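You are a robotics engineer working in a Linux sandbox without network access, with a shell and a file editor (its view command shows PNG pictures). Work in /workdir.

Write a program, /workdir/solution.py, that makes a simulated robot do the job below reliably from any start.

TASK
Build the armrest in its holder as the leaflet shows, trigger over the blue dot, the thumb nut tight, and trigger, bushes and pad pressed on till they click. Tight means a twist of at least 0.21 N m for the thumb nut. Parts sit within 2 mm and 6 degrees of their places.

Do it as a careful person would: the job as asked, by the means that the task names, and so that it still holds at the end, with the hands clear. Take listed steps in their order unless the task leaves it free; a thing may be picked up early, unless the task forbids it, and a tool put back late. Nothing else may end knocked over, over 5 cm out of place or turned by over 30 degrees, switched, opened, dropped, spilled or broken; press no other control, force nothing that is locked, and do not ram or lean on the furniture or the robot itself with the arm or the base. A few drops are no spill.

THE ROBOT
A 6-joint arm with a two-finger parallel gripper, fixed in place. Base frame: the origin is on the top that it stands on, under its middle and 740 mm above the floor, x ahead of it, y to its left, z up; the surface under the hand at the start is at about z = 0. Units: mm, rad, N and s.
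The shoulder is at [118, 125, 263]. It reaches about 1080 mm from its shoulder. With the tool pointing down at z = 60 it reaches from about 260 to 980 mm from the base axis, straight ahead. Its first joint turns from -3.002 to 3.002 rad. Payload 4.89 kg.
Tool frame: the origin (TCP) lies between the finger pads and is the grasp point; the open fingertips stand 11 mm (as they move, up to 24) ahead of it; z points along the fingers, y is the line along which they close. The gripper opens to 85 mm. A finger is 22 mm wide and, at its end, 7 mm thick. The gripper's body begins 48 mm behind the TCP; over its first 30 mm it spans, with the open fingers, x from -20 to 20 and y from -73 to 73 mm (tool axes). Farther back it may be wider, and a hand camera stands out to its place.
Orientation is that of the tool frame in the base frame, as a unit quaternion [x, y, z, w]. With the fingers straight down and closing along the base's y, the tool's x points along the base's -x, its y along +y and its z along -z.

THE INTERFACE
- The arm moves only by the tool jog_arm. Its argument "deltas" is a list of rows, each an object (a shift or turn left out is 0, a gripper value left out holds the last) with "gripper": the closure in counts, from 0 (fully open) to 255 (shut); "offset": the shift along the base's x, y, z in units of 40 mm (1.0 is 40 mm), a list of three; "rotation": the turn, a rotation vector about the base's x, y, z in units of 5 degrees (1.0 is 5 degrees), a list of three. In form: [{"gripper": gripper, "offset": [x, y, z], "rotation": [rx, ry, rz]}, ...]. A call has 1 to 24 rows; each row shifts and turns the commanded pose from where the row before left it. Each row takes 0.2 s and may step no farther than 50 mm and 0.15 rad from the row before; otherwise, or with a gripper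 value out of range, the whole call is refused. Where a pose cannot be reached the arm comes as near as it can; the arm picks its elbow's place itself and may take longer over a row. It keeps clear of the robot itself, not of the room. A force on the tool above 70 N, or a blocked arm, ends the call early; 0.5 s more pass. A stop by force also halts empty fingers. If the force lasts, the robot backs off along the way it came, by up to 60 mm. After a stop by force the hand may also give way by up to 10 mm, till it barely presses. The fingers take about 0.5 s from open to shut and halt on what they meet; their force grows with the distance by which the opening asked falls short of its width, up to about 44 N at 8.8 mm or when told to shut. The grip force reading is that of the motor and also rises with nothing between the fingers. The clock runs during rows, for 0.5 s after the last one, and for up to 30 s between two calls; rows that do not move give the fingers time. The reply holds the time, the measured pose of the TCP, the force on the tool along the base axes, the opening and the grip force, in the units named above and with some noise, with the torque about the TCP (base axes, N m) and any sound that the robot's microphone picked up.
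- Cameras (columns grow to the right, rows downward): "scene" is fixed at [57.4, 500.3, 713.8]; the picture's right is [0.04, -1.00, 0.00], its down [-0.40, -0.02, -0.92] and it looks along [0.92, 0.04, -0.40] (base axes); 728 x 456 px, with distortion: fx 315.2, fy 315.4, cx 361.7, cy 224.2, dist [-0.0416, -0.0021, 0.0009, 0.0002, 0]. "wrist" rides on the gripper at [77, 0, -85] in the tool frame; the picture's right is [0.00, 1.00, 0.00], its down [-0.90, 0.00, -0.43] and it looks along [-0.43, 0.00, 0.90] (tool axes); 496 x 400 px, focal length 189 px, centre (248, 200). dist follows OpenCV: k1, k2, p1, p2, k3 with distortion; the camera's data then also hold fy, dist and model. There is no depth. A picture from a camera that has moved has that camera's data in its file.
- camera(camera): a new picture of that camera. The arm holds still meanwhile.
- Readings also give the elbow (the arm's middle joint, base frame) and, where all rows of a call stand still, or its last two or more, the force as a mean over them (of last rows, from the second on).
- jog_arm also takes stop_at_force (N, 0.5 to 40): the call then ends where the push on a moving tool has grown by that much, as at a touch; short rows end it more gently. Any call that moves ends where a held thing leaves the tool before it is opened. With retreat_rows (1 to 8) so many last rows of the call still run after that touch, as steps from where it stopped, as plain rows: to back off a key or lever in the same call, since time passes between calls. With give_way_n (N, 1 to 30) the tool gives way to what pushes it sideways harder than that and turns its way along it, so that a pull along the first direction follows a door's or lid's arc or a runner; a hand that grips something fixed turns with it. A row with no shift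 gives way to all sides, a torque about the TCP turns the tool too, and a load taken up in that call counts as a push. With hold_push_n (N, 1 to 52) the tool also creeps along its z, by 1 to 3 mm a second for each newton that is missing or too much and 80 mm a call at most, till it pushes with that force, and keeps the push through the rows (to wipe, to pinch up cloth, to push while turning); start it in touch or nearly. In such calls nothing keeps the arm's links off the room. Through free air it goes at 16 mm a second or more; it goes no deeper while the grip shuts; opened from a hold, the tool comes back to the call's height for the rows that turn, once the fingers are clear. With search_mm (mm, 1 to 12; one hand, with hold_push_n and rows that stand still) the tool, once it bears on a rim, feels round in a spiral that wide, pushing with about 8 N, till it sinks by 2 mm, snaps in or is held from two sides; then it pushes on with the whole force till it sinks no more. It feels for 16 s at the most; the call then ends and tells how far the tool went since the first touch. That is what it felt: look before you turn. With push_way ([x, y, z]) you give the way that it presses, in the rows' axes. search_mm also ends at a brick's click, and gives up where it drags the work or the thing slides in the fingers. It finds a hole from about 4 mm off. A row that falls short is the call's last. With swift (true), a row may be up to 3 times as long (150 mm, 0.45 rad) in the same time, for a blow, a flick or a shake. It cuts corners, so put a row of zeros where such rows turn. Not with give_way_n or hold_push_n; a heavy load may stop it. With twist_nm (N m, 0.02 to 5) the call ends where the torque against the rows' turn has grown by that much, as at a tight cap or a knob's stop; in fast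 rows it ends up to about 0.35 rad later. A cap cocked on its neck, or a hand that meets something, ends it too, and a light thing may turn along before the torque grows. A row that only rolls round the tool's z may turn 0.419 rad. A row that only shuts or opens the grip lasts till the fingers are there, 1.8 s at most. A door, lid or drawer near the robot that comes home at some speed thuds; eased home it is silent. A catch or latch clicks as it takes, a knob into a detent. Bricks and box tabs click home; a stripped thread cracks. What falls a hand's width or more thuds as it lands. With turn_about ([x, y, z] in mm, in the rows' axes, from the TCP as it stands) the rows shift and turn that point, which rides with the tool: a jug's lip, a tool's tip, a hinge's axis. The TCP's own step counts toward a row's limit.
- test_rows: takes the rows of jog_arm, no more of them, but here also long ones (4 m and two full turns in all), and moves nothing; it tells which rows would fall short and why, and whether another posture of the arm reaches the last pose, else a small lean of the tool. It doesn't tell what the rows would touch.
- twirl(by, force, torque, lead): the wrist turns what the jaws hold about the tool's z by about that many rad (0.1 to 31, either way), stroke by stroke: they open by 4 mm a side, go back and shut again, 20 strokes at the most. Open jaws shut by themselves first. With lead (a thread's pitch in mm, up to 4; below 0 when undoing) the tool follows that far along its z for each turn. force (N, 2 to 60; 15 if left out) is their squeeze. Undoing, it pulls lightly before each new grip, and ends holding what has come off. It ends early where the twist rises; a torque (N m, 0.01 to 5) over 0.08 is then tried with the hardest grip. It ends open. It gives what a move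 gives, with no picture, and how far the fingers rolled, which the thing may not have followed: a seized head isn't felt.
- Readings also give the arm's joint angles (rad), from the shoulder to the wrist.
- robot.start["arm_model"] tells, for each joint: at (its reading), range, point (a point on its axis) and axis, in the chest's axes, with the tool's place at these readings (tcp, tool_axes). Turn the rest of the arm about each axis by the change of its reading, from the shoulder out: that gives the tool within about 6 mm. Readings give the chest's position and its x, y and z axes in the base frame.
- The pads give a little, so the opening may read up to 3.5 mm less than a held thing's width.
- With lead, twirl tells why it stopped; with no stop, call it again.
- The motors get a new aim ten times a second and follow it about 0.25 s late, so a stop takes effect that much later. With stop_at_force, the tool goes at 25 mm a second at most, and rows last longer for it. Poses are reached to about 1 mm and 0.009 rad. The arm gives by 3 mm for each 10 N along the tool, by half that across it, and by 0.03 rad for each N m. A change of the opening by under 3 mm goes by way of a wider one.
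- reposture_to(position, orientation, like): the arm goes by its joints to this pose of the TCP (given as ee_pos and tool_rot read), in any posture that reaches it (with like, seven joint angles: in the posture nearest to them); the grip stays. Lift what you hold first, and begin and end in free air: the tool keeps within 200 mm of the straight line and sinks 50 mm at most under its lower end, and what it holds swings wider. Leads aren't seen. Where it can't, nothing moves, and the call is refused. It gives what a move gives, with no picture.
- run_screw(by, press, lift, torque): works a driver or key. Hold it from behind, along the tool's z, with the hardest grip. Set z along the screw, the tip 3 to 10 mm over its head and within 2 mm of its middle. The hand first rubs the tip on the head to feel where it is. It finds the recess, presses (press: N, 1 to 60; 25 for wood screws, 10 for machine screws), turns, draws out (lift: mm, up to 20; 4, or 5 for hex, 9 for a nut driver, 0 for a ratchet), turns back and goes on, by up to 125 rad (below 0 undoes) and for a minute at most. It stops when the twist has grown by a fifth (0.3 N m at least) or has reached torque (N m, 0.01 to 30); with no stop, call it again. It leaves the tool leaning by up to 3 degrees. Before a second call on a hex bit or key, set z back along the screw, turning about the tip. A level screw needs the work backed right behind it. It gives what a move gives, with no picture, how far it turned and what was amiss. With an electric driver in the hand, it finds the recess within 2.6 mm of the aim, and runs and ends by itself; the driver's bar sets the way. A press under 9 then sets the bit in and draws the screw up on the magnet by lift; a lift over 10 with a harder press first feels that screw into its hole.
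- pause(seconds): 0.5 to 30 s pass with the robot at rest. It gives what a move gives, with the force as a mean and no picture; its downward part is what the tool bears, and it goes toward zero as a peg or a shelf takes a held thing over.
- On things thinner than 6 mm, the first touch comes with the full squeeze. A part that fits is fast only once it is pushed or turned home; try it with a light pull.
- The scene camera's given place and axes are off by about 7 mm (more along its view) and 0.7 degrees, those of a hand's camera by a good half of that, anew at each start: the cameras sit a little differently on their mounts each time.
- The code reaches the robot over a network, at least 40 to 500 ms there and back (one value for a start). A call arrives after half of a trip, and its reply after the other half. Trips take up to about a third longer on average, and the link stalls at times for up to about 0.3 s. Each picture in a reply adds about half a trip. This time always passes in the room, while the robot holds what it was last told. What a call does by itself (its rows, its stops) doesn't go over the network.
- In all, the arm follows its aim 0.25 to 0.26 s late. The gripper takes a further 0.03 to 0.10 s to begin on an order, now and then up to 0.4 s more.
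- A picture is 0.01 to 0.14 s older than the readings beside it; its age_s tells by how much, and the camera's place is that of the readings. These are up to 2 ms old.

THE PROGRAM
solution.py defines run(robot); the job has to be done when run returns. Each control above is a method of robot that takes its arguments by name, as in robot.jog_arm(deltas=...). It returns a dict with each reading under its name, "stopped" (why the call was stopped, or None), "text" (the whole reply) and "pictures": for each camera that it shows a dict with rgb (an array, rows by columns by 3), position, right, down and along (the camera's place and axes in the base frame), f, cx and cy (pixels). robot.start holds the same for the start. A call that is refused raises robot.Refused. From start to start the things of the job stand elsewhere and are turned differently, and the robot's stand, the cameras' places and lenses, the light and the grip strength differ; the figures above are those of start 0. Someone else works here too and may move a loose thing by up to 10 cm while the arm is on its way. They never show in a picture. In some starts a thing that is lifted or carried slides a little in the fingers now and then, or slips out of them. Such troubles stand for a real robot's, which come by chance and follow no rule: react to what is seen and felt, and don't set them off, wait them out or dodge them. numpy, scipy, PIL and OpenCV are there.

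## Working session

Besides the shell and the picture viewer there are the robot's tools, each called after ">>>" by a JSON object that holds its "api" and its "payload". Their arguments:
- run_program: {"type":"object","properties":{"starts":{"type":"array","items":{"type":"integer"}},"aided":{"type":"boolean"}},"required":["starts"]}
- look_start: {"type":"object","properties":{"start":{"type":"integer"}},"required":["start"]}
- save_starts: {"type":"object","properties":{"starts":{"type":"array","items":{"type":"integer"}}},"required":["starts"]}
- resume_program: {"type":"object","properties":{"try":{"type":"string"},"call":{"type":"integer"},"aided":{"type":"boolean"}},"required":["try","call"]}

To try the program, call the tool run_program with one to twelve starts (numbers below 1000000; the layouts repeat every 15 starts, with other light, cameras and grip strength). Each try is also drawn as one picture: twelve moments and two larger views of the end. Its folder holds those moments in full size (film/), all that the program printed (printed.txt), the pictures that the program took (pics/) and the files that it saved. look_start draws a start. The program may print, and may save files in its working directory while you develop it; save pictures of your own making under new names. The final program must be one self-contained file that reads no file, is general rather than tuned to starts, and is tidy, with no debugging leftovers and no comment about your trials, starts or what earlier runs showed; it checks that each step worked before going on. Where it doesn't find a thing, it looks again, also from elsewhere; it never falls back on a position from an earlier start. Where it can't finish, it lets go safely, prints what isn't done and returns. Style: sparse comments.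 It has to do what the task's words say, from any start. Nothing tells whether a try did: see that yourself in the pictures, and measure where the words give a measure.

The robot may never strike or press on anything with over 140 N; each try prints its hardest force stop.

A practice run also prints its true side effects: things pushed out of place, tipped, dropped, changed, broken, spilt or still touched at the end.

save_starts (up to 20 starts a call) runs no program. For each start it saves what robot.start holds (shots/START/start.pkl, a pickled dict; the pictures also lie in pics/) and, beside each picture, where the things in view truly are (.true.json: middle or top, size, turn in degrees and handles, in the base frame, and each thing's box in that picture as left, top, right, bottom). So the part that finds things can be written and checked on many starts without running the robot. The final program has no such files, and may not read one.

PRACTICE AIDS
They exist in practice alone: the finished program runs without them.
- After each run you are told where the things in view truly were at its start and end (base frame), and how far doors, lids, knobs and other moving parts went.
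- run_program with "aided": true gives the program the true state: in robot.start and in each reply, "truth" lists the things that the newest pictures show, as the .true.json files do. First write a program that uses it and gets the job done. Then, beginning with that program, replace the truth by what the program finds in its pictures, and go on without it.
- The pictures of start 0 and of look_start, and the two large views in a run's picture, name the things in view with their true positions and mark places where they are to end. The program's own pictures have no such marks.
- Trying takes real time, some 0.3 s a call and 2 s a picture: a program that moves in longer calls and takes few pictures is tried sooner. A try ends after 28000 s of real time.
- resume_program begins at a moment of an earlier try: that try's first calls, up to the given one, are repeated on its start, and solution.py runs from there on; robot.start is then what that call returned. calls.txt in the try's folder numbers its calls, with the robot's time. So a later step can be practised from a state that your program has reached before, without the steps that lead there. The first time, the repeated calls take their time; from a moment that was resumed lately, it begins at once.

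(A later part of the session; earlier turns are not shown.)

```bash
cd /workdir && cat src/h_worker.py
```

```text
# ---------------------------------------------------------------- looking and handling

TALLEST_PART = 135.0
LIKELY, SURE = 0.45, 0.72
SURVEY_ORDER = [LEAFLET, CARTON, TIN, PAD, SLEEVE, HOLDER, PLATE, COLUMN,
                RING, BUSH, BUSH, NUT, TRIGGER, PLUNGER, PLUNGER, WASHER]


class Worker:
    def __init__(self, robot):
        self.robot, self.arm = robot, Arm(robot)
        self.room, self.lens = Room(), Lens()
        self.load = self.plan = None
        self.lost_at = {}

    def go(self, goal):
        path = plan_path(self.room, self.arm.tool, goal, self.arm.width, self.load)
        if path is None:
            raise Setback("there is no clear way for the arm")
        if not self.arm.run(self.arm.rows_through(path)):
            self.check_grip()
            raise Setback("the arm was stopped on its way: " + self.arm.stopped)
        self.check_grip()

    def rise(self, height):
        q = raised(self.arm.tool, height)
        if self.arm.place[2] < height and q is not None:
            self.go(arm_chain(q)[0])

    def look(self):
        return View(self.arm.picture(), self.lens, self.arm.width)

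    def look_from(self, tools):
        views = []
        for tool in tools:
            try:
                self.go(tool)
            except Setback:
                if self.arm.stopped:
                    self.arm.relax()
                continue
            views.append(self.look())
            self.watch(views[-1:], STRAYS)
        return views

    def look_around(self, target, distance, count):
        if self.arm.counts:
            self.open_wide()
        views = []
        for _ in range(2):
            rays = [unit(view.eye - target) for view in views]
            views += self.look_from(plan_views(self.room, self.arm.tool, target, distance, count - len(views),
                                               self.arm.width, rays))
            if len(views) == count:
                break
            distance += 60
        if len(views) < 2:
            raise Setback("there is no room to look")
        return views

    def open_wide(self):
        for back in (0, 20, 45):
            tool = backed(self.arm.tool, back)
            if self.room.hand_gap(tool[None], WIDE)[0] > 6:
                self.arm.counts = 0
                self.arm.move(tool, step=20)
                return

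    def tour(self, points, height, farthest, count, inset=-50.0):
        room = self.room
        return self.look_from(plan_survey(room, self.arm.tool, points, height, farthest, count, self.arm.width, inset))

    def overview(self):
        """Finds the table and the walls from high up."""
        arm, room, first = self.arm, self.room, self.robot.start["pictures"]
        views = [View(first["wrist"], self.lens, arm.width), View(first["scene"], Lens(), None)]
        room.table, room.unknown_below = Table(views), 270.0
        spots = room.table.grid(40.0)
        awkward = np.abs(norm(spots - SHOULDER * X) - 560) + 2 * np.maximum(0, 280 - room.table.inset(spots))
        arm.shift(Z * max(0, 330 - arm.place[2]))
        arm.shift(spots[awkward.argmin()] + 400 * Z - arm.place)
        views.append(self.look())
        room.table = Table(views)
        room.walls = room.table.walls(views)
        high = views[2:] + self.tour(room.table.grid(50.0), 580, 1300, 4, inset=110.0)
        room.table = Table(high if len(high) > 2 else views)
        room.walls = room.table.walls(high if len(high) > 2 else views)
        return high

    def clutter(self, views):
        """The places on the table that no picture shows to be bare."""
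        room = self.room
        spots = room.table.grid(20.0)
        spots = spots[(room.table.inset(spots) > 70) & (norm(spots) < 1200)]
        seen = [seen_at(view, ndimage.binary_erosion(view.green, np.ones((7, 7))), spots) for view in views]
        spots = spots[~np.any([green & shown for green, shown in seen], 0)]
        for thing in room.things + [room.stand]:
            spots = spots[thing.distance(spots + Z * (70 if thing is room.stand else 1)) > 15]
        return spots

    def survey(self):
        """Finds all that stands on the table, and learns how the hand camera really sits."""
        room, doubtful = self.room, []

        def enter(finder, kind):
            thing, merit = finder.search(kind)
            if merit > LIKELY:
                room.things.append(thing)
                finder.explain(thing)
                if merit < SURE and kind in PARTS:
                    doubtful.append(thing)

        views = self.overview()
        enter(Finder(views, room), LEAFLET)
        room.unknown_below = TALLEST_PART
        views += self.tour(self.clutter(views), 265, 560, 11)
        for kind in BOARDS:
            enter(Finder(views, room), kind)
            fit(room.loose(BOARDS), views, (10, 6, 4, 3, 2, 2), LEVEL, room.things, self.lens)
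        room.things = room.loose(BOARDS)
        finder = Finder(views, room)
        for kind in SURVEY_ORDER:
            enter(finder, kind)
        holder = room.one(HOLDER) or self.seek(HOLDER)
        room.unknown_below = 0.0
        close = self.look_around(holder.middle, 190, 4)
        fit([holder] + room.loose(BOARDS), views + close, (5, 3, 2, 2), LEVEL, room.things, self.lens)
        self.watch(close, PARTS)
        for thing in room.loose():
            if thing in doubtful or holder.distance(thing.corners, 70.0).min() < 60:
                if not self.recognise(thing, self.look_at(thing)) and thing in doubtful:
                    room.things.remove(thing)
        return close

    def watch(self, views, kinds, skip=None):
        """Keeps the places of loose things up to date with what new pictures show of them."""
        room = self.room
        for thing in room.loose(kinds):
            near = [view for view in views if norm(view.eye - thing.middle) < min(650, 25 * thing.shape.radius)]
            found, total = edge_tally(thing, near, room.things)
            if thing is skip or total < 25 or found > 0.55 * total:
                continue
            first = thing.pose
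            if len(near) > 1 and thing.kind in PARTS:
                fit_lying(thing, near, reaches_for(thing, near), room.things)
            else:
                fit([thing], near, (8, 5, 3, 2), LEVEL, room.things)
            if edge_support(thing, near, room.things) > max(0.4, found / total + 0.05):
                continue
            thing.pose = first
            if found < 0.2 * total:
                moved, merit = Finder(near, room, [thing]).search(thing.kind, thing.middle, 130, 3)
                if merit > SURE + 0.1:
                    thing.pose = moved.pose

    def look_at(self, thing, count=2):
        return self.look_around(thing.middle, 115 + 0.6 * thing.shape.radius, count)

    def recognise(self, thing, views):
        """Fits a thing to close pictures, however it lies there, and tells whether it is in them."""
        finder, kind = Finder(views, self.room, [thing]), thing.kind
        found = [finder.judge(kind, thing.pose), finder.search(kind, thing.middle, 15 + 0.3 * kind.shape.radius, 4)]
        if max(merit for _, merit in found) < SURE + 0.1:
            found.append(finder.search(kind, thing.middle, 140))
        best, merit = max(found, key=lambda entry: entry[1])
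        if merit > SURE:
            thing.pose = best.pose
        return merit > SURE

    def study(self, thing):
        """Takes close pictures of a loose part to learn its exact pose, and returns them."""
        for _ in range(3):
            last = thing.middle
            views = self.look_at(thing)
            self.watch(views, PARTS, thing)
            if not self.recognise(thing, views):
                self.lose(thing, last)
                break
            if norm(thing.middle - last) < 30:
                return views
        raise Setback(f"the {thing.kind.name} is not where it was")

    def lose(self, thing, place):
        self.room.things.remove(thing)
        self.lost_at[thing.kind] = place * [1, 1, 0]

    def seek(self, kind):
        """Looks for a thing where it was last, then round there, then all over the table."""
        room, place = self.room, self.lost_at.pop(kind, None)
        floor = min(TALLEST_PART, 25 + 2 * kind.shape.radius)
        spots = room.table.grid(40.0)
        rounds = [(spots[norm(spots) < 1200], 14)]
        if place is not None:
            rounds = [(None, 3), (spots[norm(spots - place) < 300], 6)] + rounds
        for points, count in rounds:
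            self.rise(floor + 90)
            room.unknown_below = floor
            try:
                views = self.look_around(place, floor + 190, count) if points is None else self.tour(points, 265, 560, count)
            finally:
                room.unknown_below = 0.0
            finder = Finder(views, room)
            for _ in range(3):
                thing, merit = finder.search(kind)
                if merit < LIKELY:
                    break
                room.things.append(thing)
                if self.recognise(thing, self.look_at(thing)):
                    return thing
                room.things.remove(thing)
                finder.explain(thing)
        raise Setback(f"the {kind.name} is not to be found")

    def take(self, thing, plan, views):
        """Grips a part, after a last look at it."""
        arm, room, grip = self.arm, self.room, plan.grip
        thing.pose = plan.start
        thing.grips_tried.append(grip)
        self.go(backed(thing.pose @ grip.pose, 35))
        arm.open_to(plan.opening)
        view = self.look()
        found, total = edge_tally(thing, [view], room.things)
        if total > 25 and found < 0.15 * total:
            raise Setback(f"the {thing.kind.name} has moved")
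        fit([thing], views + [view], (2.5, 2), stiffness([2, 2, 0.1], [0.1, 0.1, 2]), room.things)
        tool = thing.pose @ grip.pose
        arm.move(backed(tool, 30), rest=1)
        arm.move(backed(tool, 2), step=5, stop_at_force=6)
        if norm(arm.place - tool[:3, 3]) > 4.5:
            arm.move(backed(tool, 35), step=12)
            raise Setback(f"the fingers met something on the way to the {thing.kind.name}")
        arm.settle(tool)
        if np.ptp(thing.corners[:, 2]) < 5 and room.hand_gap(tool[None], grip.width, [thing])[0] < 1.5:
            arm.open_to(grip.width + 6)
            arm.rest(4, hold_push_n=4)
        held = grip.squared(inverse(arm.tool) @ thing.pose)
        arm.open_to(0)
        arm.rest(2)
        if not -4.5 < arm.width - grip.width < 2.5 + 0.02 * grip.width:
            arm.open_to(plan.opening)
            arm.move(backed(tool, 35), step=12)
            raise Setback(f"the fingers missed the {thing.kind.name}")
        self.load, self.plan = (thing, held), plan

    def lift(self):
        self.arm.shift(25 * Z, step=8, stop_at_force=20)
        self.check_grip()

    def check_grip(self):
        if self.load:
            thing, held = self.load
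            thing.pose = self.arm.tool @ held
            if "left the tool" in (self.arm.stopped or "") or self.arm.width < 0.5 * self.plan.grip.width:
                self.load = None
                self.lose(thing, thing.middle)
                raise Setback(f"the {thing.kind.name} slipped out of the fingers")

    def check_load(self):
        """Sees how the part now sits between the fingers; it may have slid down or swung."""
        self.check_grip()
        (thing, held), view = self.load, self.look()
        closing = view.tool[:3, 1]
        across = unit(np.cross(closing, Z))
        axes = np.column_stack([across, closing, np.cross(across, closing)])
        first, found = view.tool @ held, []
        pivot = apply(first, self.plan.grip.point)

        def attempt(slide, swing, shifts, turns):
            thing.pose = shifted(turned(first, closing * swing * DEG, pivot), -Z * slide)
            fit([thing], [view], (4, 3, 2), stiffness(shifts, turns, axes), self.room.things)
            doubt = 0.06 * (shifts[2] > 1) + 0.003 * abs(slide) + 0.002 * abs(swing)
            found.append((edge_support(thing, [view], self.room.things) - doubt, thing.pose))

        attempt(0, 0, [0.3, 0.1, 0.3], [0.2, 1, 0.3])
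        for slide in (-4, 3, 7, 11, 16)[thing.kind is PAD:]:
            attempt(slide, 0, [0.3, 0.1, 3], [0.2, 1, 0.3])
        if max(merit for merit, _ in found) < 0.36:
            for slide, swing in itertools.product((0, 6, 13), (-50, -35, -22, -12, -5, 5, 12, 22, 35, 50)):
                attempt(slide, swing, [2, 0.1, 3], [0.2, 5, 0.3])
        thing.pose = max(found, key=lambda entry: entry[0])[1]
        if norm(thing.corners - apply(first, thing.shape.corners)).max() < 2.2:
            thing.pose = found[0][1]
        self.load = thing, inverse(view.tool) @ thing.pose
        return view

    def carry(self, goal):
        """Brings the held part to a pose, and returns a picture of it there."""
        for _ in range(3):
            self.go(goal @ inverse(self.load[1]))
            view = self.check_load()
            if norm((self.load[0].corners - apply(goal, self.load[0].shape.corners))[:, :2]).max() < 8:
                break
        return view

    def let_go(self):
        arm, (thing, held) = self.arm, self.load
        arm.relax()
        thing.pose, self.load = arm.tool @ held, None
        arm.open_to(self.plan.release)
        arm.move(backed(arm.tool, 35), step=12)

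    def put_down(self, goal):
        self.carry(shifted(goal, HOVER * Z))
        self.arm.move(shifted(goal, 12 * Z) @ inverse(self.load[1]), rest=1)
        self.arm.shift(-15 * Z, step=3, stop_at_force=4)
        self.check_grip()
        thing = self.load[0]
        self.let_go()
        if thing.kind in SLABS and thing.up[2] > 0.2:
            thing.pose = tipped_over(thing)
        thing.moves += 1
        thing.grips_tried.clear()

    def set_aside(self, thing, views=None, depth=0):
        """Puts a part down in the open, or works toward that; tells whether anything could be done."""
        views = views or self.study(thing)
        plan = plan_aside(self.room, thing)
        if plan is None:
            return (self.clear_way(thing, thing.middle, lambda room: plan_aside(room, thing), depth)
                    or self.push(thing, plan_drag(self.room, thing))
                    or self.clear_way(thing, thing.middle, lambda room: plan_drag(room, thing), depth)
                    or self.push(thing, plan_sweep(self.room, thing)))
        self.take(thing, plan, views)
        self.lift()
        self.put_down(plan.goal)
        return True

    def push(self, thing, ends):
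        """Moves a part with the shut fingers, which go between these two poses."""
        arm = self.arm
        if ends:
            arm.open_to(0)
            self.go(shifted(ends[0], 20 * Z))
            arm.move(ends[0], step=3, stop_at_force=2)
            arm.move(ends[1], step=5, stop_at_force=25 if thing.kind in WEIGHTS else 8)
            thing.pose = shifted(thing.pose, 0.5 * (arm.place - ends[0][:3, 3]) * [1, 1, 0])
            thing.grips_tried.clear()
            arm.relax()
            arm.shift(45 * Z, step=12, stop_at_force=8)
        return bool(ends)

    def clear_way(self, thing, place, planner, depth=0):
        """Sets aside the part near this place without which there would be a plan, if there is one."""
        near = [other for other in self.room.loose() if other is not thing and other.distance(place[None], 200.0) < 130]
        near.sort(key=lambda other: other.distance(place[None], 200.0)[0])
        for gone in [[other] for other in near] + [near] if near and depth < 2 else []:
            if planner(self.room.changed(without=gone)):
                return self.set_aside(gone[0], depth=depth + 1)
        return False
```

```bash
cd /workdir && cat src/i_job.py && cat dev/harness.py dev/run1.py dev/mkd.sh dev/mk.sh dev/ed.py
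```

```text
# ---------------------------------------------------------------- the job

# Where a part goes on its base; the height over its seat at which it meets its hole or pin; the height
# from which it may be left to drop; the force that presses it home, if it clicks.
Seat = collections.namedtuple("Seat", "kind base x z entry drop press")
LEAFLET_STEPS = [
    Seat(COLUMN, HOLDER, 0, 8, 32, 0, 0),
    Seat(SLEEVE, HOLDER, 0, 57, 71, 0, 0),
    Seat(TRIGGER, SLEEVE, WINDOW_X, 53, 34, 0, 12),
    Seat(PLUNGER, SLEEVE, -PLUNGER_X, 78.3, 8.7, 5, 0),
    Seat(PLUNGER, SLEEVE, PLUNGER_X, 78.3, 8.7, 5, 0),
    Seat(RING, SLEEVE, 0, 87, 25, 8, 0),
    Seat(PLATE, SLEEVE, 0, 91, 21, 3, 0),
    Seat(WASHER, SLEEVE, 0, 98, 14, 6, 0),
    Seat(NUT, SLEEVE, 0, 100.3, 11.7, 0, 0),
    Seat(BUSH, PLATE, -PIN_X, 7, 11, 0, 20),
    Seat(BUSH, PLATE, PIN_X, 7, 11, 0, 20),
    Seat(PAD, PLATE, 0, 7.3, 15.7, 0, 25),
]
THREAD_LENGTH, THREAD_LEAD, TIGHT = 6.4, 1.25, 0.3
WOBBLE = stiffness([1.5, 1.5, 0.2], [0.4, 0.4, 1.5])


class Job(Worker):
    def __init__(self, robot):
        super().__init__(robot)
        self.to_do = list(LEAFLET_STEPS)
        self.dot_seen = False

    def place_of(self, seat):
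        """The pose of a part in its seat; as it will be, if its base is not built in yet."""
        base = self.room.one(seat.base)
        if seat.base is HOLDER or base and base.built_in:
            return base.pose @ pose([seat.x, 0, seat.z])
        return self.place_of(next(s for s in LEAFLET_STEPS if s.kind is seat.base)) @ pose([seat.x, 0, seat.z])

    def find_dot(self, views):
        """Turns the holder's x toward the blue dot, if the pictures show it."""
        holder = self.room.one(HOLDER)
        blue = Evidence("blue", views, [np.zeros_like(view.green) for view in views])
        spot = at_height(circle(4, DOT_X, count=8), HOLDER_PLATE_TOP)
        ways = [holder.pose, holder.pose @ HALF_TURN]
        scores = [blue.at(apply(T, spot)).mean() for T in ways]
        covered = any(thing.distance(apply(T, spot)).min() < 10 for thing in self.room.loose([TRIGGER]) for T in ways)
        if abs(scores[0] - scores[1]) > 0.3 and not covered:
            holder.pose, self.dot_seen = ways[np.argmax(scores)], True

    def gets_shut_in(self, thing):
        """Whether the armrest, by the time that it needs this part, stands over it or bars the way to it."""
        room, kinds = self.room, [seat.kind for seat in self.to_do]
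        if thing.distance(room.one(HOLDER).middle[None], 300.0)[0] > 220 and norm(thing.middle - SHOULDER) < 850:
            return False
        earlier = self.to_do[:kinds.index(thing.kind)]
        ghosts = [Thing(seat.kind, self.place_of(seat)) for seat in earlier]
        later = room.changed(without=room.loose([seat.kind for seat in earlier]), adding=ghosts)
        above = np.concatenate([apply(thing.pose, SKINS[thing.kind]) + Z * z for z in range(10, 170, 12)])
        if any(ghost.distance(above).min() < 8 for ghost in ghosts):
            return True
        then, now = plan_aside(later, thing), plan_aside(room, thing)
        return then is None or now is not None and then.cost > now.cost + 2.5

    def clear_site(self):
        """Sets aside the parts that would be hard to get at later on."""
        room, middle = self.room, self.room.one(HOLDER).middle
        kinds = {seat.kind for seat in self.to_do} - {self.to_do[0].kind}
        for thing in sorted(room.loose(kinds), key=lambda thing: norm(thing.middle - middle)):
            for _ in range(5):
                if thing not in room.things or thing.moves > 1 or not (self.gets_shut_in(thing) and self.set_aside(thing)):
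                    break

    def plan_build(self, room, thing, seat):
        lifts, twins = np.unique(np.linspace(0, seat.drop, 3)), seat.kind.twins
        goals = [shifted(T, lift * Z) for lift in lifts for T in self.place_of(seat) @ twins]
        grips = [grip for grip in GRIPS[seat.kind] if grip.exact]
        return plan_move(room, thing, grips, goals, np.repeat(0.12 * lifts, len(twins)), seat.entry + HOVER)

    def follow(self, base, views):
        """The armrest has some play in its holder: refits the base, and moves what is built with it."""
        room, before = self.room, base.pose
        if base.kind is not HOLDER:
            fit([base], views, (4, 3, 2), WOBBLE, room.things)
            if edge_support(base, views, room.things) < 0.35:
                base.pose = before
            for thing in room.things:
                if thing.built_in and thing is not base:
                    thing.pose = base.pose @ inverse(before) @ thing.pose

    def height(self, seat):
        """How far the held part is over its seat."""
        self.check_grip()
        return self.load[0].middle[2] - apply(self.place_of(seat), seat.kind.shape.middle)[2]

    def feel_in(self, seat, target):
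        """Lowers the held part to this height over its seat, feeling for the hole if it meets a rim."""
        arm, down = self.arm, [0, 0, -1]
        stop = THREAD_LENGTH * (seat.kind is NUT)
        enough = min(stop + seat.drop + 2.5, seat.entry - 2.5)
        for push in (8, 14, None):
            arm.shift(-Z * (self.height(seat) - (target or stop - 2)), step=4, stop_at_force=4)
            if enough < self.height(seat) < seat.entry - 3:
                self.check_load()
            if self.height(seat) < enough:
                return True
            if self.height(seat) > seat.entry + 3 or push is None:
                return False
            arm.rest(2, hold_push_n=max(push, seat.press), search_mm=3, push_way=down)
            if self.height(seat) < enough:
                return True
            arm.relax()

    def insert(self, seat):
        arm, base = self.arm, self.room.one(seat.base)
        relative = inverse(self.place_of(seat)) @ self.plan.goal
        target = round((apply(relative, seat.kind.shape.middle) - seat.kind.shape.middle)[2], 1)

        def over(height):
            return shifted(self.place_of(seat) @ relative, (height - target) * Z)

        for _ in range(3):
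            self.follow(base, [self.carry(over(seat.entry + HOVER))])
            arm.move(over(seat.entry + 9) @ inverse(self.load[1]), step=10, rest=1)
            self.follow(base, [self.check_load()])
            arm.settle(over(seat.entry + 5) @ inverse(self.load[1]))
            if self.feel_in(seat, target):
                return
            arm.relax()
            arm.shift(Z * (seat.entry + HOVER - self.height(seat)), step=10)
        raise Setback(f"the {seat.kind.name} does not go into its place")

    def press_home(self, seat):
        """Presses the held part on, harder each time, till it has clicked."""
        for share in (1, 1.5, 2):
            self.arm.rest(5, hold_push_n=min(50, share * seat.press), push_way=[0, 0, -1])
            if self.arm.clicks:
                break
        self.let_go()
        return self.arm.clicks > 0

    def tighten(self):
        """Runs the held nut down its thread till it takes the full twist."""
        arm, self.load = self.arm, None
        arm.relax()
        for _ in range(5):
            arm.twirl(by=18, force=15, torque=TIGHT, lead=THREAD_LEAD)
            if arm.stopped:
                break
        tight = "rose to the torque" in (arm.stopped or "")
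        arm.shift(35 * Z, step=12)
        return tight

    def is_at(self, thing, wanted, above=0.0):
        """Whether a part has this pose, or stands no more than so much straight above it."""
        kind = thing.kind
        off = thing.middle - apply(wanted, kind.shape.middle)
        askew = min(norm(turn_of((inverse(wanted) @ thing.pose @ twin)[:3, :3])) for twin in kind.twins)
        if kind.symmetry == 0:
            askew = min(angle_between(thing.up, side * wanted[:3, 2]) for side in (1, -1)[:1 + kind.reversible])
        slack = 2.5 if kind is PAD else 1.8
        return norm(off[:2]) < 2.5 and -slack < off[2] < above + slack and askew < 5 * DEG

    def sits(self, thing, seat):
        """Looks whether a part is in its seat, and not on the rim or half way in."""
        room = self.room
        thing.pose = self.place_of(seat)
        views = self.look_at(thing)
        self.follow(room.one(seat.base), views)
        wanted, fitted = self.place_of(seat), []
        for share in (0, 0.5, 1):
            thing.pose = shifted(wanted, share * seat.entry * Z)
            fit([thing], views, (4, 3, 2), stiffness([3, 3, 3], [1.5, 1.5, 5]), room.things)
            fitted.append(thing.pose)
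        likeliest(thing, fitted, views, room.things)
        return self.is_at(thing, wanted) and edge_support(thing, views, room.things) > 0.35

    def fasten(self, seat):
        """Finishes a step with the part in its place, lets go, and tells whether the part felt fast."""
        if seat.kind is NUT:
            return self.tighten()
        if seat.press:
            return self.press_home(seat)
        self.let_go()
        return True

    def try_step(self, seat):
        """One go at a step of the leaflet. It may only bring the part nearer; tells whether the step is done."""
        room, holder, kind = self.room, self.room.one(HOLDER), seat.kind
        for lost in list(self.lost_at):
            self.seek(lost)
        if kind is SLEEVE and not self.dot_seen:
            self.find_dot(self.look_at(holder, 4))
            if not self.dot_seen:
                self.set_aside(min(room.loose(), key=lambda thing: norm(thing.middle - holder.middle)))
                return False
        if kind in (COLUMN, SLEEVE, PLATE):
            self.clear_site()
        place = self.place_of(seat)
        thing = min(room.loose([kind]) or [self.seek(kind)], key=lambda thing: norm(thing.middle - place[:3, 3]))
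        views = self.study(thing)
        started = self.is_at(thing, place, THREAD_LENGTH if kind is NUT else 0)
        done = started and kind is not NUT and (self.arm.clicks > 0 or not seat.press)
        if not done:
            plan = self.plan_build(room, thing, seat)
            if plan is None:
                if not (thing.moves and self.clear_way(thing, place[:3, 3], lambda r: self.plan_build(r, thing, seat))
                        or self.set_aside(thing, views)):
                    raise Setback(f"the hand cannot get at the {kind.name}")
                return False
            self.take(thing, plan, views)
            if not started:
                self.lift()
                self.insert(seat)
            fast = self.fasten(seat)
            done = self.sits(thing, seat) and fast
        thing.built_in = done
        return done

    def recover(self):
        """Frees the hand after a setback: what it holds is put down in the open, or else where it is."""
        arm, room = self.arm, self.room
        arm.relax()
        if self.load:
            thing, held = self.load
            grip = copy.copy(self.plan.grip)
            grip.pose = inverse(held)
            try:
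                goals, extra = resting_goals(room, thing, thing.kind.rests[:1])
                costs = reach_costs(thing.kind, [grip], goals)[:, 0] + extra
                costs = crowding_costs(room, thing, grip, goals, costs, 25.0)[0]
                self.put_down(goals[costs.argmin()])
            except Setback:
                if self.load:
                    arm.shift(-Z * arm.place[2], step=5, stop_at_force=4)
                    self.let_go()

    def build(self):
        self.find_dot(self.survey())
        while self.to_do:
            self.do_step(self.to_do[0])
            self.to_do.pop(0)

    def do_step(self, seat):
        trouble, troubles = f"the {seat.kind.name} does not sit right", []
        self.arm.clicks = 0
        for _ in range(30):
            try:
                if self.try_step(seat):
                    return
            except (Setback, ValueError) as setback:
                trouble = str(setback)
                troubles.append(trouble)
                self.recover()
                if troubles.count(trouble) > 7:
                    break
        raise Setback(trouble)


def run(robot):
    job = Job(robot)
    try:
        job.build()
        print("The armrest is built.")
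    except Exception as trouble:
        print(f"Stopped: {trouble}. Not built in:", ", ".join(seat.kind.name for seat in job.to_do))
    with contextlib.suppress(Setback):
        job.recover()
        job.rise(300)


# ======== dev harness
import pickle as _pk, time as _tm, os as _os, re as _re, traceback as _tb, io as _io
_KINDS={k.name:k for k in PARTS+[HOLDER,PARTS_BOARD,SLEEVE_BOARD,LEAFLET,TIN,CARTON,STAND]}
_LOG=[None]
def log(*a):
    if _LOG[0] is None: _LOG[0]=open('log.txt','a')
    with np.printoptions(precision=2,suppress=True,linewidth=200): print(*a,file=_LOG[0],flush=True)
class Logged:
    def __init__(s,robot,n=0):
        s._r=robot; s.start=robot.start; s.Refused=robot.Refused; s.n=n; s.truth=robot.start.get('truth')
    def __getattr__(s,name):
        f=getattr(s._r,name)
        def call(**k):
            o=f(**k); s.n+=1
            if o.get('truth'): s.truth=o['truth']
            if name=='camera': log(f'#{s.n} camera',k['camera']); return o
            d=k.get('deltas'); a={x:(np.round(v,2).tolist() if not isinstance(v,str) else v) for x,v in k.items() if x!='deltas'}
            ds='' if d is None else f"{len(d)}r d={np.round(40*np.sum([r.get('offset',[0,0,0]) for r in d],0),1).tolist()} g{d[-1].get('gripper')}"
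            extra=' | '.join(l for l in o['text'].split('\n') if l.strip() and l!=o.get('stopped') and not _re.match(r'\s*(clock|joints allow|stopped in|ee_pos|tool_rot|ft_force|torque|width|grasp_force|joint angles|elbow|chest|truth)',l))
            log(f"#{s.n} {name if name!='jog_arm' else ''} {ds} {a or ''} -> t{o.get('clock')} p{o.get('ee_pos')} F{o.get('ft_force')} w{o.get('width')} gf{o.get('grasp_force')} {'STOP '+str(o['stopped'])[:70] if o.get('stopped') else ''} | {extra[:400]}")
            return o
        return call
class _P(_pk.Pickler):
    def persistent_id(s,o):
        if isinstance(o,Kind): return 'K'+o.name
        if isinstance(o,Shape):
            for k in _KINDS.values():
                if k.shape is o: return 'S'+k.name
        if isinstance(o,Logged): return 'R'
    def reducer_override(s,o):
        if type(o).__name__ in globals() and type(o) is globals()[type(o).__name__] and hasattr(o,'__dict__') and not isinstance(o,type) and type(o).__module__==Thing.__module__:
            return (dict,([('__cls__',type(o).__name__)],),None,None,iter(o.__dict__.items()))
        return NotImplemented
def _revive(o,memo):
    if id(o) in memo: return memo[id(o)]
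    if isinstance(o,dict) and '__cls__' in o:
        r=object.__new__(globals()[o['__cls__']]); memo[id(o)]=r
        for k,v in o.items():
            if k!='__cls__': setattr(r,k,_revive(v,memo))
        if isinstance(r,Thing): r.grips_tried=[]
        return r
    if isinstance(o,list):
        r=[]; memo[id(o)]=r; r+=[_revive(v,memo) for v in o]; return r
    if isinstance(o,tuple): return tuple(_revive(v,memo) for v in o)
    if isinstance(o,dict): return {k:_revive(v,memo) for k,v in o.items()}
    return o
def dump(o,name):
    with open(name,'wb') as f: _P(f).dump(o)
def undump(name,robot=None):
    class U(_pk.Unpickler):
        def persistent_load(s,i): return robot if i=='R' else _KINDS[i[1:]] if i[0]=='K' else _KINDS[i[1:]].shape
    raw=U(open(name,'rb')).load()
    return _revive(raw,{})
def checkpoint(w,tag):
    n=w.arm.robot.n; r=w.arm.reply; w.arm.reply={k:v for k,v in r.items() if k!='pictures'}
    dump(w,f'ck_{n}.pkl'); log(f'==== checkpoint {tag} after call {n}  cpu {_tm.process_time():.0f}')
def restore(path,robot):
    n=int(_re.search(r'ck_(\d+)',path).group(1)); L=Logged(robot,n); w=undump(path,L)
    if 'ee_pos' in robot.start: w.arm.note(robot.start)
    return w
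def pp(T):
    return f"{np.round(T[:3,3],2).tolist()} up{np.round(np.degrees(T[:2,2]),1).tolist()}{'+' if T[2,2]>0 else '-'} yaw{np.degrees(np.arctan2(T[1,0],T[0,0])):.1f}"
def overlay(things,views,name,others=(),scale=3,half=70):
    ims=[]
    for v in views:
        c=v.project(things[0].middle); r=int(max(half/2,things[0].shape.radius*v.f/norm(v.eye-things[0].middle)*1.2+8)); sc=400/(2*r)
        M=np.array([[sc,0,200-sc*c[0]],[0,sc,200-sc*c[1]]]); im=cv2.warpAffine(v.rgb,M,(400,400),flags=cv2.INTER_CUBIC)
        for t in things:
            _,P,_o=edge_points(t,v,others)
            for p in (v.project(P) if len(P) else []): cv2.circle(im,tuple(np.round((p*sc+M[:,2])*8).astype(int)),6,(255,0,0) if t is things[0] else (255,255,0),-1,cv2.LINE_AA,3)
        ims.append(im)
    cv2.imwrite(name+'.png',np.hstack(ims)[...,::-1])

_RESUME=None
def _desc(a):
    if isinstance(a,Thing): return f'<{a.kind.name} {pp(a.pose)}>'
    if isinstance(a,Kind): return a.name
    if isinstance(a,Seat): return f'seat({a.kind.name},{a.x})'
    if isinstance(a,Plan):
        g=a.grip; s=a.start@g.pose; e=a.goal@g.pose
        ln=lambda T: round(np.degrees(np.arccos(np.clip(-T[2,2],-1,1))))
        return f'Plan(c{a.cost:.1f} w{g.width} pt{g.point.tolist()} tcp{np.round(g.pose[:3,3],1).tolist()} lean{ln(s)}/{ln(e)} open{a.opening}/{a.release} goal{pp(a.goal)})'
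    if isinstance(a,np.ndarray): return pp(a) if a.shape==(4,4) else str(np.round(a,1).tolist()) if a.size<7 else f'arr{a.shape}'
    if isinstance(a,(list,tuple)): return f'[{len(a)}]' if len(a)>3 or any(isinstance(x,View) for x in a) else '['+','.join(_desc(x) for x in a)+']'
    if isinstance(a,(float,np.floating)): return f'{a:.2f}'
    if isinstance(a,(int,bool,str,np.bool_)) or a is None: return str(a)
    return type(a).__name__
_DEPTH=[0]
def _trace(owner,name,after=None,quiet=False):
    f=getattr(owner,name) if not isinstance(owner,dict) else owner[name]
    def g(*a,**k):
        args=a[1:] if not isinstance(owner,dict) else a
        if not quiet: log('  '*_DEPTH[0]+f'> {name}',' '.join(_desc(x) for x in args))
        _DEPTH[0]+=1; t0=_tm.process_time()
        try: r=f(*a,**k)
        except Setback as e:
            _DEPTH[0]-=1; log('  '*_DEPTH[0]+f'! {name} SETBACK {e}'); raise
        except Exception as e:
            _DEPTH[0]-=1
            if not getattr(e,'seen',0): e.seen=1; log('!! BUG',_tb.format_exc()); print('BUG',name,repr(e)[:100])
            raise
        _DEPTH[0]-=1
        x=after(r,*a) if after else ''
        log('  '*_DEPTH[0]+f'< {name}',_desc(r),x or '',f'cpu{_tm.process_time()-t0:.0f}')
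        return r
    if isinstance(owner,dict): owner[name]=g
    else: setattr(owner,name,g)
def _n(w): return '%03d'%w.arm.robot.n
def _a_recog(r,w,t,views,*a):
    overlay([t],views,f'o{_n(w)}_recog',w.room.things); return _desc(t)+f' support {edge_support(t,views,w.room.things):.2f}'
def _a_load(r,w):
    t,h=w.load; overlay([t],[r],f'o{_n(w)}_load',w.room.things); return f'held {pp(h)} nominal {pp(inverse(w.plan.grip.pose))} support {edge_support(t,[r],w.room.things):.2f}'
def _a_sits(r,w,t,seat,*a):
    overlay([t],_LAST[0],f'o{_n(w)}_sits',w.room.things); return _desc(t)+' off'+str(np.round(t.middle-apply(w.place_of(seat),t.shape.middle),1).tolist())+f' support {edge_support(t,_LAST[0],w.room.things):.2f}'
_LAST=[None]
def _a_around(r,*a): _LAST[0]=r
def _a_survey(r,w):
    log('walls',w.room.walls,'lens',w.lens.correction[:3,3])
    for t in w.room.things: log('   ',_desc(t))
def _a_step(r,w,seat):
    print(f'{seat.kind.name}@{w.arm.reply["clock"]:.0f}',end=' ')
for _nm in 'push study take put_down set_aside clear_way seek insert feel_in press_home tighten try_step recover clear_site let_go lose'.split():
    if hasattr(Job,_nm): _trace(Job,_nm)
_trace(Job,'recognise',_a_recog,True); _trace(Job,'check_load',_a_load,True); _trace(Job,'sits',_a_sits); _trace(Job,'survey',_a_survey)
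_trace(Job,'look_around',_a_around,True); _trace(Job,'plan_build',None,True); _trace(Job,'height',None,True)
_trace(Job,'follow',lambda r,w,b,*a:_desc(b),True); _trace(Job,'find_dot',lambda r,w,*a:f'{w.dot_seen} '+_desc(w.room.one(HOLDER)),True)
_trace(globals(),'plan_aside',None,True)
_do=Job.do_step
def _do_step(w,seat):
    w.arm.rest(1); p,w.plan=w.plan,None; todo=w.to_do; w.to_do=[LEAFLET_STEPS.index(s) for s in todo]; la=w.lost_at; w.lost_at={}
    checkpoint(w,seat.kind.name); w.to_do=todo; w.plan=p; w.lost_at=la
    _do(w,seat); _a_step(None,w,seat)
Job.do_step=_do_step
_run=run
def run(robot):
    try:
        if _RESUME:
            w=restore(_RESUME,robot); w.to_do=[LEAFLET_STEPS[i] for i in w.to_do]
            Job.survey=lambda s:None; fd=Job.find_dot; Job.find_dot=lambda s,v: v and fd(s,v)
            Job.__new__=staticmethod(lambda c,*a:w); Job.__init__=lambda s,r:None
            _run(w.robot)
        else: _run(Logged(robot))
    except Exception:
        log(_tb.format_exc()); print(_tb.format_exc()[-600:])
    print('cpu',round(_tm.process_time()))
#!/bin/bash
# dev build; optional: RUNPREFIX CALL to resume
cd /workdir; dev/mk.sh dev/harness.py dev/run1.py
if [ -n "$1" ]; then d=$(ls -d /workdir/runs/$1* | tail -1); echo "_RESUME='$d/ck_$2.pkl'" >> solution.py; fi
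python3 -c "import solution"
#!/bin/bash
# usage: mk.sh [extra dev files]  -> solution.py
cd /workdir; cat src/[a-y]_*.py "$@" > solution.py
def sub(f,a,b):
    s=open('/workdir/src/'+f).read(); assert s.count(a)==1,(f,a[:80],s.count(a)); open('/workdir/src/'+f,'w').write(s.replace(a,b))
def cut(f,a,b,new):
    """replace from the start of a up to the start of b (None: end of file)"""
    s=open('/workdir/src/'+f).read(); assert s.count(a)==1,(f,a[:80],s.count(a)); i=s.index(a); j=len(s) if b is None else s.index(b,i+1)
    open('/workdir/src/'+f,'w').write(s[:i]+new+s[j:])
```

```bash
cd /workdir && cat dev/lg.sh && grep -n "checkpoint" runs/027_start45/log.txt && awk '/checkpoint thumb nut/{f=1} f{print; n++} n>90{exit}' runs/027_start45/log.txt | cut -c1-260
```

```text
#!/bin/bash
f=$(ls -d /workdir/runs/$1* | tail -1)/log.txt
grep -v -e 'camera wrist' -e '< look_around' -e '< let_go' -e '> let_go' -e '< take None' -e '< put_down None' $f | sed -e 's/| *joints allow[^|]*//; s/joints allow[^|]*//; s/STOP stopped in row \([0-9]*\): the force on the tool changed[^|]*/STOPF\1/; s/, /,/g; s/stop_at_force/saf/; s/mean force:/mF/; s/^ *//; s/-\?0\.0\([],]\)/0\1/g; s/\([0-9]\)\.0\([],]\)/\1\2/g; s/ cpu0$//; s/ | *$//; s/ gf0\.[0-9]//; s/ | mF \[[^]]*\]//; s/up\[0,0\]+//g; s/  */ /g; s/^\(#[0-9]*\) /\1 /' | cut -c1-${2:-200}
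84:==== checkpoint column after call 51  cpu 38
295:==== checkpoint sleeve after call 149  cpu 75
423:==== checkpoint trigger after call 205  cpu 83
490:==== checkpoint ball plunger after call 241  cpu 85
589:==== checkpoint ball plunger after call 296  cpu 90
694:==== checkpoint glide ring after call 353  cpu 94
752:==== checkpoint swivel plate after call 384  cpu 96
965:==== checkpoint washer after call 461  cpu 120
1024:==== checkpoint thumb nut after call 493  cpu 122
==== checkpoint thumb nut after call 493  cpu 122
> try_step seat(thumb nut,0)
  > study <thumb nut [542.1, 312.16, 0.11] up[0.1, -0.1]+ yaw59.8>
#494  12r d=[-254.2, 139.7, -147.9] g0  -> t942.2 p[525.4, 279.8, 50.0] F[-0.1, -0.2, -0.1] w84.6 gf0.0  | 
#495 camera wrist
#496  20r d=[45.9, 49.1, -3.8] g0  -> t947.3 p[571.6, 332.5, 43.0] F[-0.7, -0.1, 0.9] w84.6 gf0.0  | 
#497 camera wrist
    < look_around [2]  cpu0
    < recognise True <thumb nut [541.96, 312.05, -0.2] up[0.0, -0.0]+ yaw84.5> support 0.71 cpu1
  < study [2]  cpu1
  < plan_build Plan(c0.0 w28 pt[0, 0, 6] tcp[0.0, 0.0, 26.0] lean0/1 open46.0/46.0 goal[808.52, 160.14, 157.08] up[0.2, -0.6]+ yaw-0.1)  cpu0
  > take <thumb nut [541.96, 312.05, -0.2] up[0.0, -0.0]+ yaw84.5> Plan(c0.0 w28 pt[0, 0, 6] tcp[0.0, 0.0, 26.0] lean0/1 open46.0/46.0 goal[808.52, 160.14, 157.08] up[0.2, -0.6]+ yaw-0.1) [2]
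#498  3r d=[-29.0, -20.2, 17.9] g0  -> t949.5 p[542.5, 312.0, 60.8] F[0.0, 0.5, 1.3] w84.6 gf0.1  | 
#499  1r d=[0.0, 0.0, 0.0] g117  -> t950.6 p[542.5, 312.2, 60.7] F[-0.4, 0.2, 0.2] w45.8 gf0.1  | mean force: [0.16, -0.09, -0.13]
#500 camera wrist
#501  2r d=[0.2, 0.1, -4.8] g117  -> t952.0 p[543.4, 311.9, 56.5] F[-0.1, 0.6, 0.3] w45.8 gf0.1  | 
#502  6r d=[-0.7, 0.4, -28.6] g117 {'stop_at_force': 6} -> t953.9 p[542.5, 313.7, 26.1] F[0.0, 0.4, -0.2] w45.8 gf0.0  | 
#503  2r d=[0.2, -1.4, -0.2] g117  -> t955.0 p[543.0, 312.2, 26.1] F[-0.3, -0.2, 0.2] w45.8 gf0.1  | 
#504  1r d=[-0.2, 0.1, -0.1] g117  -> t956.1 p[542.0, 312.8, 26.1] F[-0.5, -0.4, 0.4] w45.8 gf0.1  | 
#505  1r d=[0.2, -0.2, -0.1] g117  -> t957.0 p[543.2, 312.0, 26.0] F[-0.5, -0.1, -0.3] w45.8 gf0.0  | 
#506  1r d=[0.0, 0.0, 0.0] g255  -> t958.1 p[543.2, 312.1, 26.1] F[0.0, -0.6, 0.3] w27.7 gf26.5  | mean force: [0.19, -0.15, 0.12]
#507  2r d=[0.0, 0.0, 0.0] g255  -> t959.2 p[543.2, 312.1, 26.1] F[-0.2, -0.4, -0.5] w27.7 gf27.2  | mean force: [0.21, -0.18, 0.1]
  < take None  cpu0
#508  4r d=[0.0, 0.0, 25.0] g255 {'stop_at_force': 20} -> t961.0 p[542.9, 312.8, 49.6] F[0.0, 0.3, -1.0] w27.7 gf26.8  | 
  > insert seat(thumb nut,0)
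#509  14r d=[266.8, -152.7, 170.4] g255  -> t964.6 p[809.1, 158.4, 222.0] F[0.0, -1.0, -0.4] w27.7 gf26.8  | 
#510 camera wrist
    < check_load View held [0.51, -0.02, 26.08] up[-1.0, 0.0]- yaw180.0 nominal [0.0, 0.0, 26.0] up[0.0, 0.0]- yaw180.0 support 0.60 cpu0
    < follow None <sleeve [808.27, 161.1, 56.81] up[0.3, -0.6]+ yaw0.1> cpu0
#511  3r d=[0.5, 1.6, -18.1] g255  -> t966.2 p[809.0, 159.7, 204.2] F[0.0, -0.2, -1.3] w27.7 gf26.6  | 
#512 camera wrist
    < check_load View held [0.53, -0.06, 26.07] up[-1.9, -0.0]- yaw180.0 nominal [0.0, 0.0, 26.0] up[0.0, 0.0]- yaw180.0 support 0.67 cpu0
    < follow None <sleeve [808.28, 160.94, 56.81] up[0.3, -0.6]+ yaw0.1> cpu0
#513  2r d=[0.2, 0.2, -4.3] g255  -> t967.8 p[809.2, 160.3, 199.9] F[0.7, 0.2, -0.4] w27.7 gf26.2  | 
#514  1r d=[-0.0, -0.2, 0.0] g255  -> t968.7 p[810.0, 159.4, 199.5] F[-0.4, -0.2, -0.9] w27.7 gf26.8  | 
#515  1r d=[-0.3, 0.2, 0.1] g255  -> t969.6 p[809.6, 159.8, 198.9] F[0.3, 0.1, 0.5] w27.7 gf26.3  | 
    > feel_in seat(thumb nut,0) 0.00
      < height 15.67  cpu0
#516  3r d=[0.0, 0.0, -11.3] g255 {'stop_at_force': 4} -> t970.9 p[809.3, 160.5, 187.5] F[-0.3, -0.2, -0.6] w27.7 gf26.6  | 
      < height 4.27  cpu0
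      < height 4.27  cpu0
    < feel_in True  cpu0
  < insert None  cpu0
  > tighten 
#517 twirl  {'by': 18, 'force': 15, 'torque': 0.3, 'lead': 1.25} -> t1031.3 p[808.6, 160.3, 189.5] F[-0.2, 0.1, 0.1] w41.7 gf0.1  | mean force: [0.05, 0.22, 0.25] | fingers rolled: 17.994 | strokes: 7
#518 twirl  {'by': 18, 'force': 15, 'torque': 0.3, 'lead': 1.25} -> t1095.6 p[809.2, 159.9, 190.9] F[0.7, 0.1, -0.6] w42.0 gf0.0  | mean force: [-0.04, 0.03, -0.06] | fingers rolled: 16.057 | strokes: 6
#519 twirl  {'by': 18, 'force': 15, 'torque': 0.3, 'lead': 1.25} -> t1098.1 p[808.3, 160.8, 193.5] F[0.7, -0.7, 0.7] w0.0 gf21.9 STOP the jaws are shut, and hold nothing | mean force: [-0.25, 0.01, 0.71] | fingers rolled: 0.0 | strokes: 0 | stopped: the jaws a
#520  3r d=[0.0, 0.0, 35.0] g255  -> t1099.4 p[808.5, 159.1, 229.2] F[-1.0, 0.0, -0.9] w0.0 gf22.2  | 
  < tighten False  cpu0
  > sits <thumb nut [808.88, 160.55, 161.37] up[0.2, -0.8]+ yaw0.1> seat(thumb nut,0)
#521  1r d=[0.0, 0.0, 0.0] g0  -> t1100.9 p[808.6, 159.2, 229.1] F[-0.1, 1.5, -0.2] w85.1 gf0.0  | mean force: [-0.07, -0.1, -0.08]
#522  2r d=[-27.7, -15.6, -25.9] g0  -> t1102.2 p[780.4, 144.1, 204.4] F[0.0, 0.0, -1.1] w85.1 gf0.1  | 
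#523 camera wrist
#524  16r d=[32.6, -29.6, -16.8] g0  -> t1106.5 p[814.8, 113.9, 186.2] F[-0.4, -0.8, 1.1] w85.1 gf0.1  | 
#525 camera wrist
    < look_around [2]  cpu0
    < follow None <sleeve [808.65, 160.76, 56.86] up[0.4, -0.5]+ yaw-0.1> cpu0
  < sits True <thumb nut [809.81, 159.63, 156.57] up[0.2, 0.5]+ yaw0.8> off[0.4, -0.2, -0.6] support 0.78 cpu0
< try_step False  cpu2
> try_step seat(thumb nut,0)
  > study <thumb nut [809.81, 159.63, 156.57] up[0.2, 0.5]+ yaw0.8>
#526  5r d=[12.2, 17.5, 16.5] g0  -> t1108.8 p[825.6, 131.7, 204.1] F[-0.7, -0.2, 0.9] w85.1 gf0.1  | 
#527 camera wrist
#528  15r d=[-41.0, -9.4, -17.0] g0  -> t1112.9 p[785.1, 123.9, 186.1] F[-0.5, 0.6, -0.5] w85.1 gf0.0  | 
#529 camera wrist
    < look_around [2]  cpu0
    < recognise True <thumb nut [809.74, 159.51, 157.34] up[-0.0, 0.0]+ yaw108.6> support 0.77 cpu1
  < study [2]  cpu1
  < plan_build Plan(c2.5 w28 pt[0, 0, 6] tcp[0.0, 0.0, 28.5] lean0/1 open46.0/46.0 goal[809.42, 159.96, 157.15] up[0.4, -0.5]+ yaw-0.1)  cpu0
  > take <thumb nut [809.74, 159.51, 157.34] up[-0.0, 0.0]+ yaw108.6> Plan(c2.5 w28 pt[0, 0, 6] tcp[0.0, 0.0, 28.5] lean0/1 open46.0/46.0 goal[809.42, 159.96, 157.15] up[0.4, -0.5]+ yaw-0.1) [2]
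#530  21r d=[25.3, 35.9, 34.8] g0  -> t1118.7 p[809.2, 159.1, 219.6] F[0.2, -0.2, 0.1] w85.1 gf0.1  | 
#531  1r d=[0.0, 0.0, 0.0] g117  -> t1119.8 p[809.7, 158.9, 219.8] F[0.1, -0.8, 0.7] w46.0 gf0.0  | mean force: [0.47, -0.03, 0.28]
#532 camera wrist
#533  2r d=[0.7, 0.8, -3.9] g117  -> t1121.2 p[811.0, 159.9, 216.3] F[0.2, 0.2, 0.5] w46.0 gf0.1  | 
#534  6r d=[-0.6, -0.2, -28.4] g117 {'stop_at_force': 6} -> t1123.1 p[809.8, 159.9, 187.6] F[0.0, -0.1, -0.3] w46.0 gf0.1  | 
#535  2r d=[0.6, -0.2, -1.7] g117  -> t1124.2 p[810.3, 159.3, 186.2] F[1.2, -0.3, 0.2] w46.0 gf0.1  | 
#536  1r d=[0.0, 0.2, -0.2] g117  -> t1125.1 p[811.1, 160.0, 185.9] F[0.2, 0.1, -0.5] w46.0 gf0.1  | 
#537  1r d=[-0.2, -0.1, -0.0] g117  -> t1126.0 p[810.2, 159.7, 187.2] F[-1.1, 0.2, -0.4] w46.0 gf0.0  | 
#538  1r d=[0.0, 0.0, 0.0] g255  -> t1127.3 p[810.3, 159.8, 187.2] F[0.7, -0.4, 0.6] w27.0 gf26.7  | mean force: [0.08, 0.26, 0.18]
#539  2r d=[0.0, 0.0, 0.0] g255  -> t1128.4 p[810.2, 159.7, 187.2] F[0.4, -0.3, 1.0] w27.0 gf27.2  | mean force: [-0.02, 0.21, 0.84]
  < take None  cpu0
  > tighten 
#540 twirl  {'by': 18, 'force': 15, 'torque': 0.3, 'lead': 1.25} -> t1189.2 p[811.4, 160.0, 186.7] F[0.1, 0.6, 0.7] w41.3 gf0.0  | mean force: [0.22, -0.16, 0.11] | fingers rolled: 17.994 | strokes: 7
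#541 twirl  {'by': 18, 'force': 15, 'torque': 0.3, 'lead': 1.25} -> t1248.2 p[812.1, 159.5, 186.2] F[0.2, -0.5, 0.1] w41.3 gf0.0  | mean force: [-0.12, -0.01, 0.01] | fingers rolled: 16.057 | strokes: 6
#542 twirl  {'by': 18, 'force': 15, 'torque': 0.3, 'lead': 1.25} -> t1316.2 p[811.1, 160.3, 188.0] F[-0.3, 0.1, -0.6] w41.3 gf0.0  | mean force: [0.1, 0.09, 0.19] | fingers rolled: 17.994 | strokes: 7
#543 twirl  {'by': 18, 'force': 15, 'torque': 0.3, 'lead': 1.25} -> t1384.7 p[811.2, 160.4, 187.9] F[0.2, -0.3, -0.3] w41.0 gf0.1  | mean force: [-0.23, -0.21, 0.07] | fingers rolled: 17.994 | strokes: 7
#544 twirl  {'by': 18, 'force': 15, 'torque': 0.3, 'lead': 1.25} -> t1444.5 p[811.2, 159.9, 188.7] F[-0.1, 0.3, -0.1] w41.0 gf0.1  | mean force: [-0.08, 0.04, 0.43] | fingers rolled: 17.279 | strokes: 7
#545  3r d=[0.0, 0.0, 35.0] g132  -> t1445.9 p[810.1, 160.3, 224.1] F[-0.3, 0.4, 0.7] w41.0 gf0.1  | 
  < tighten False  cpu0
  > sits <thumb nut [809.74, 159.41, 157.32] up[-0.0, 0.0]+ yaw-1.5> seat(thumb nut,0)
#546  1r d=[0.0, 0.0, 0.0] g0  -> t1447.0 p[810.1, 160.3, 223.9] F[-0.2, 0.5, -0.2] w84.5 gf0.1  | mean force: [0.01, 0.04, -0.31]
```

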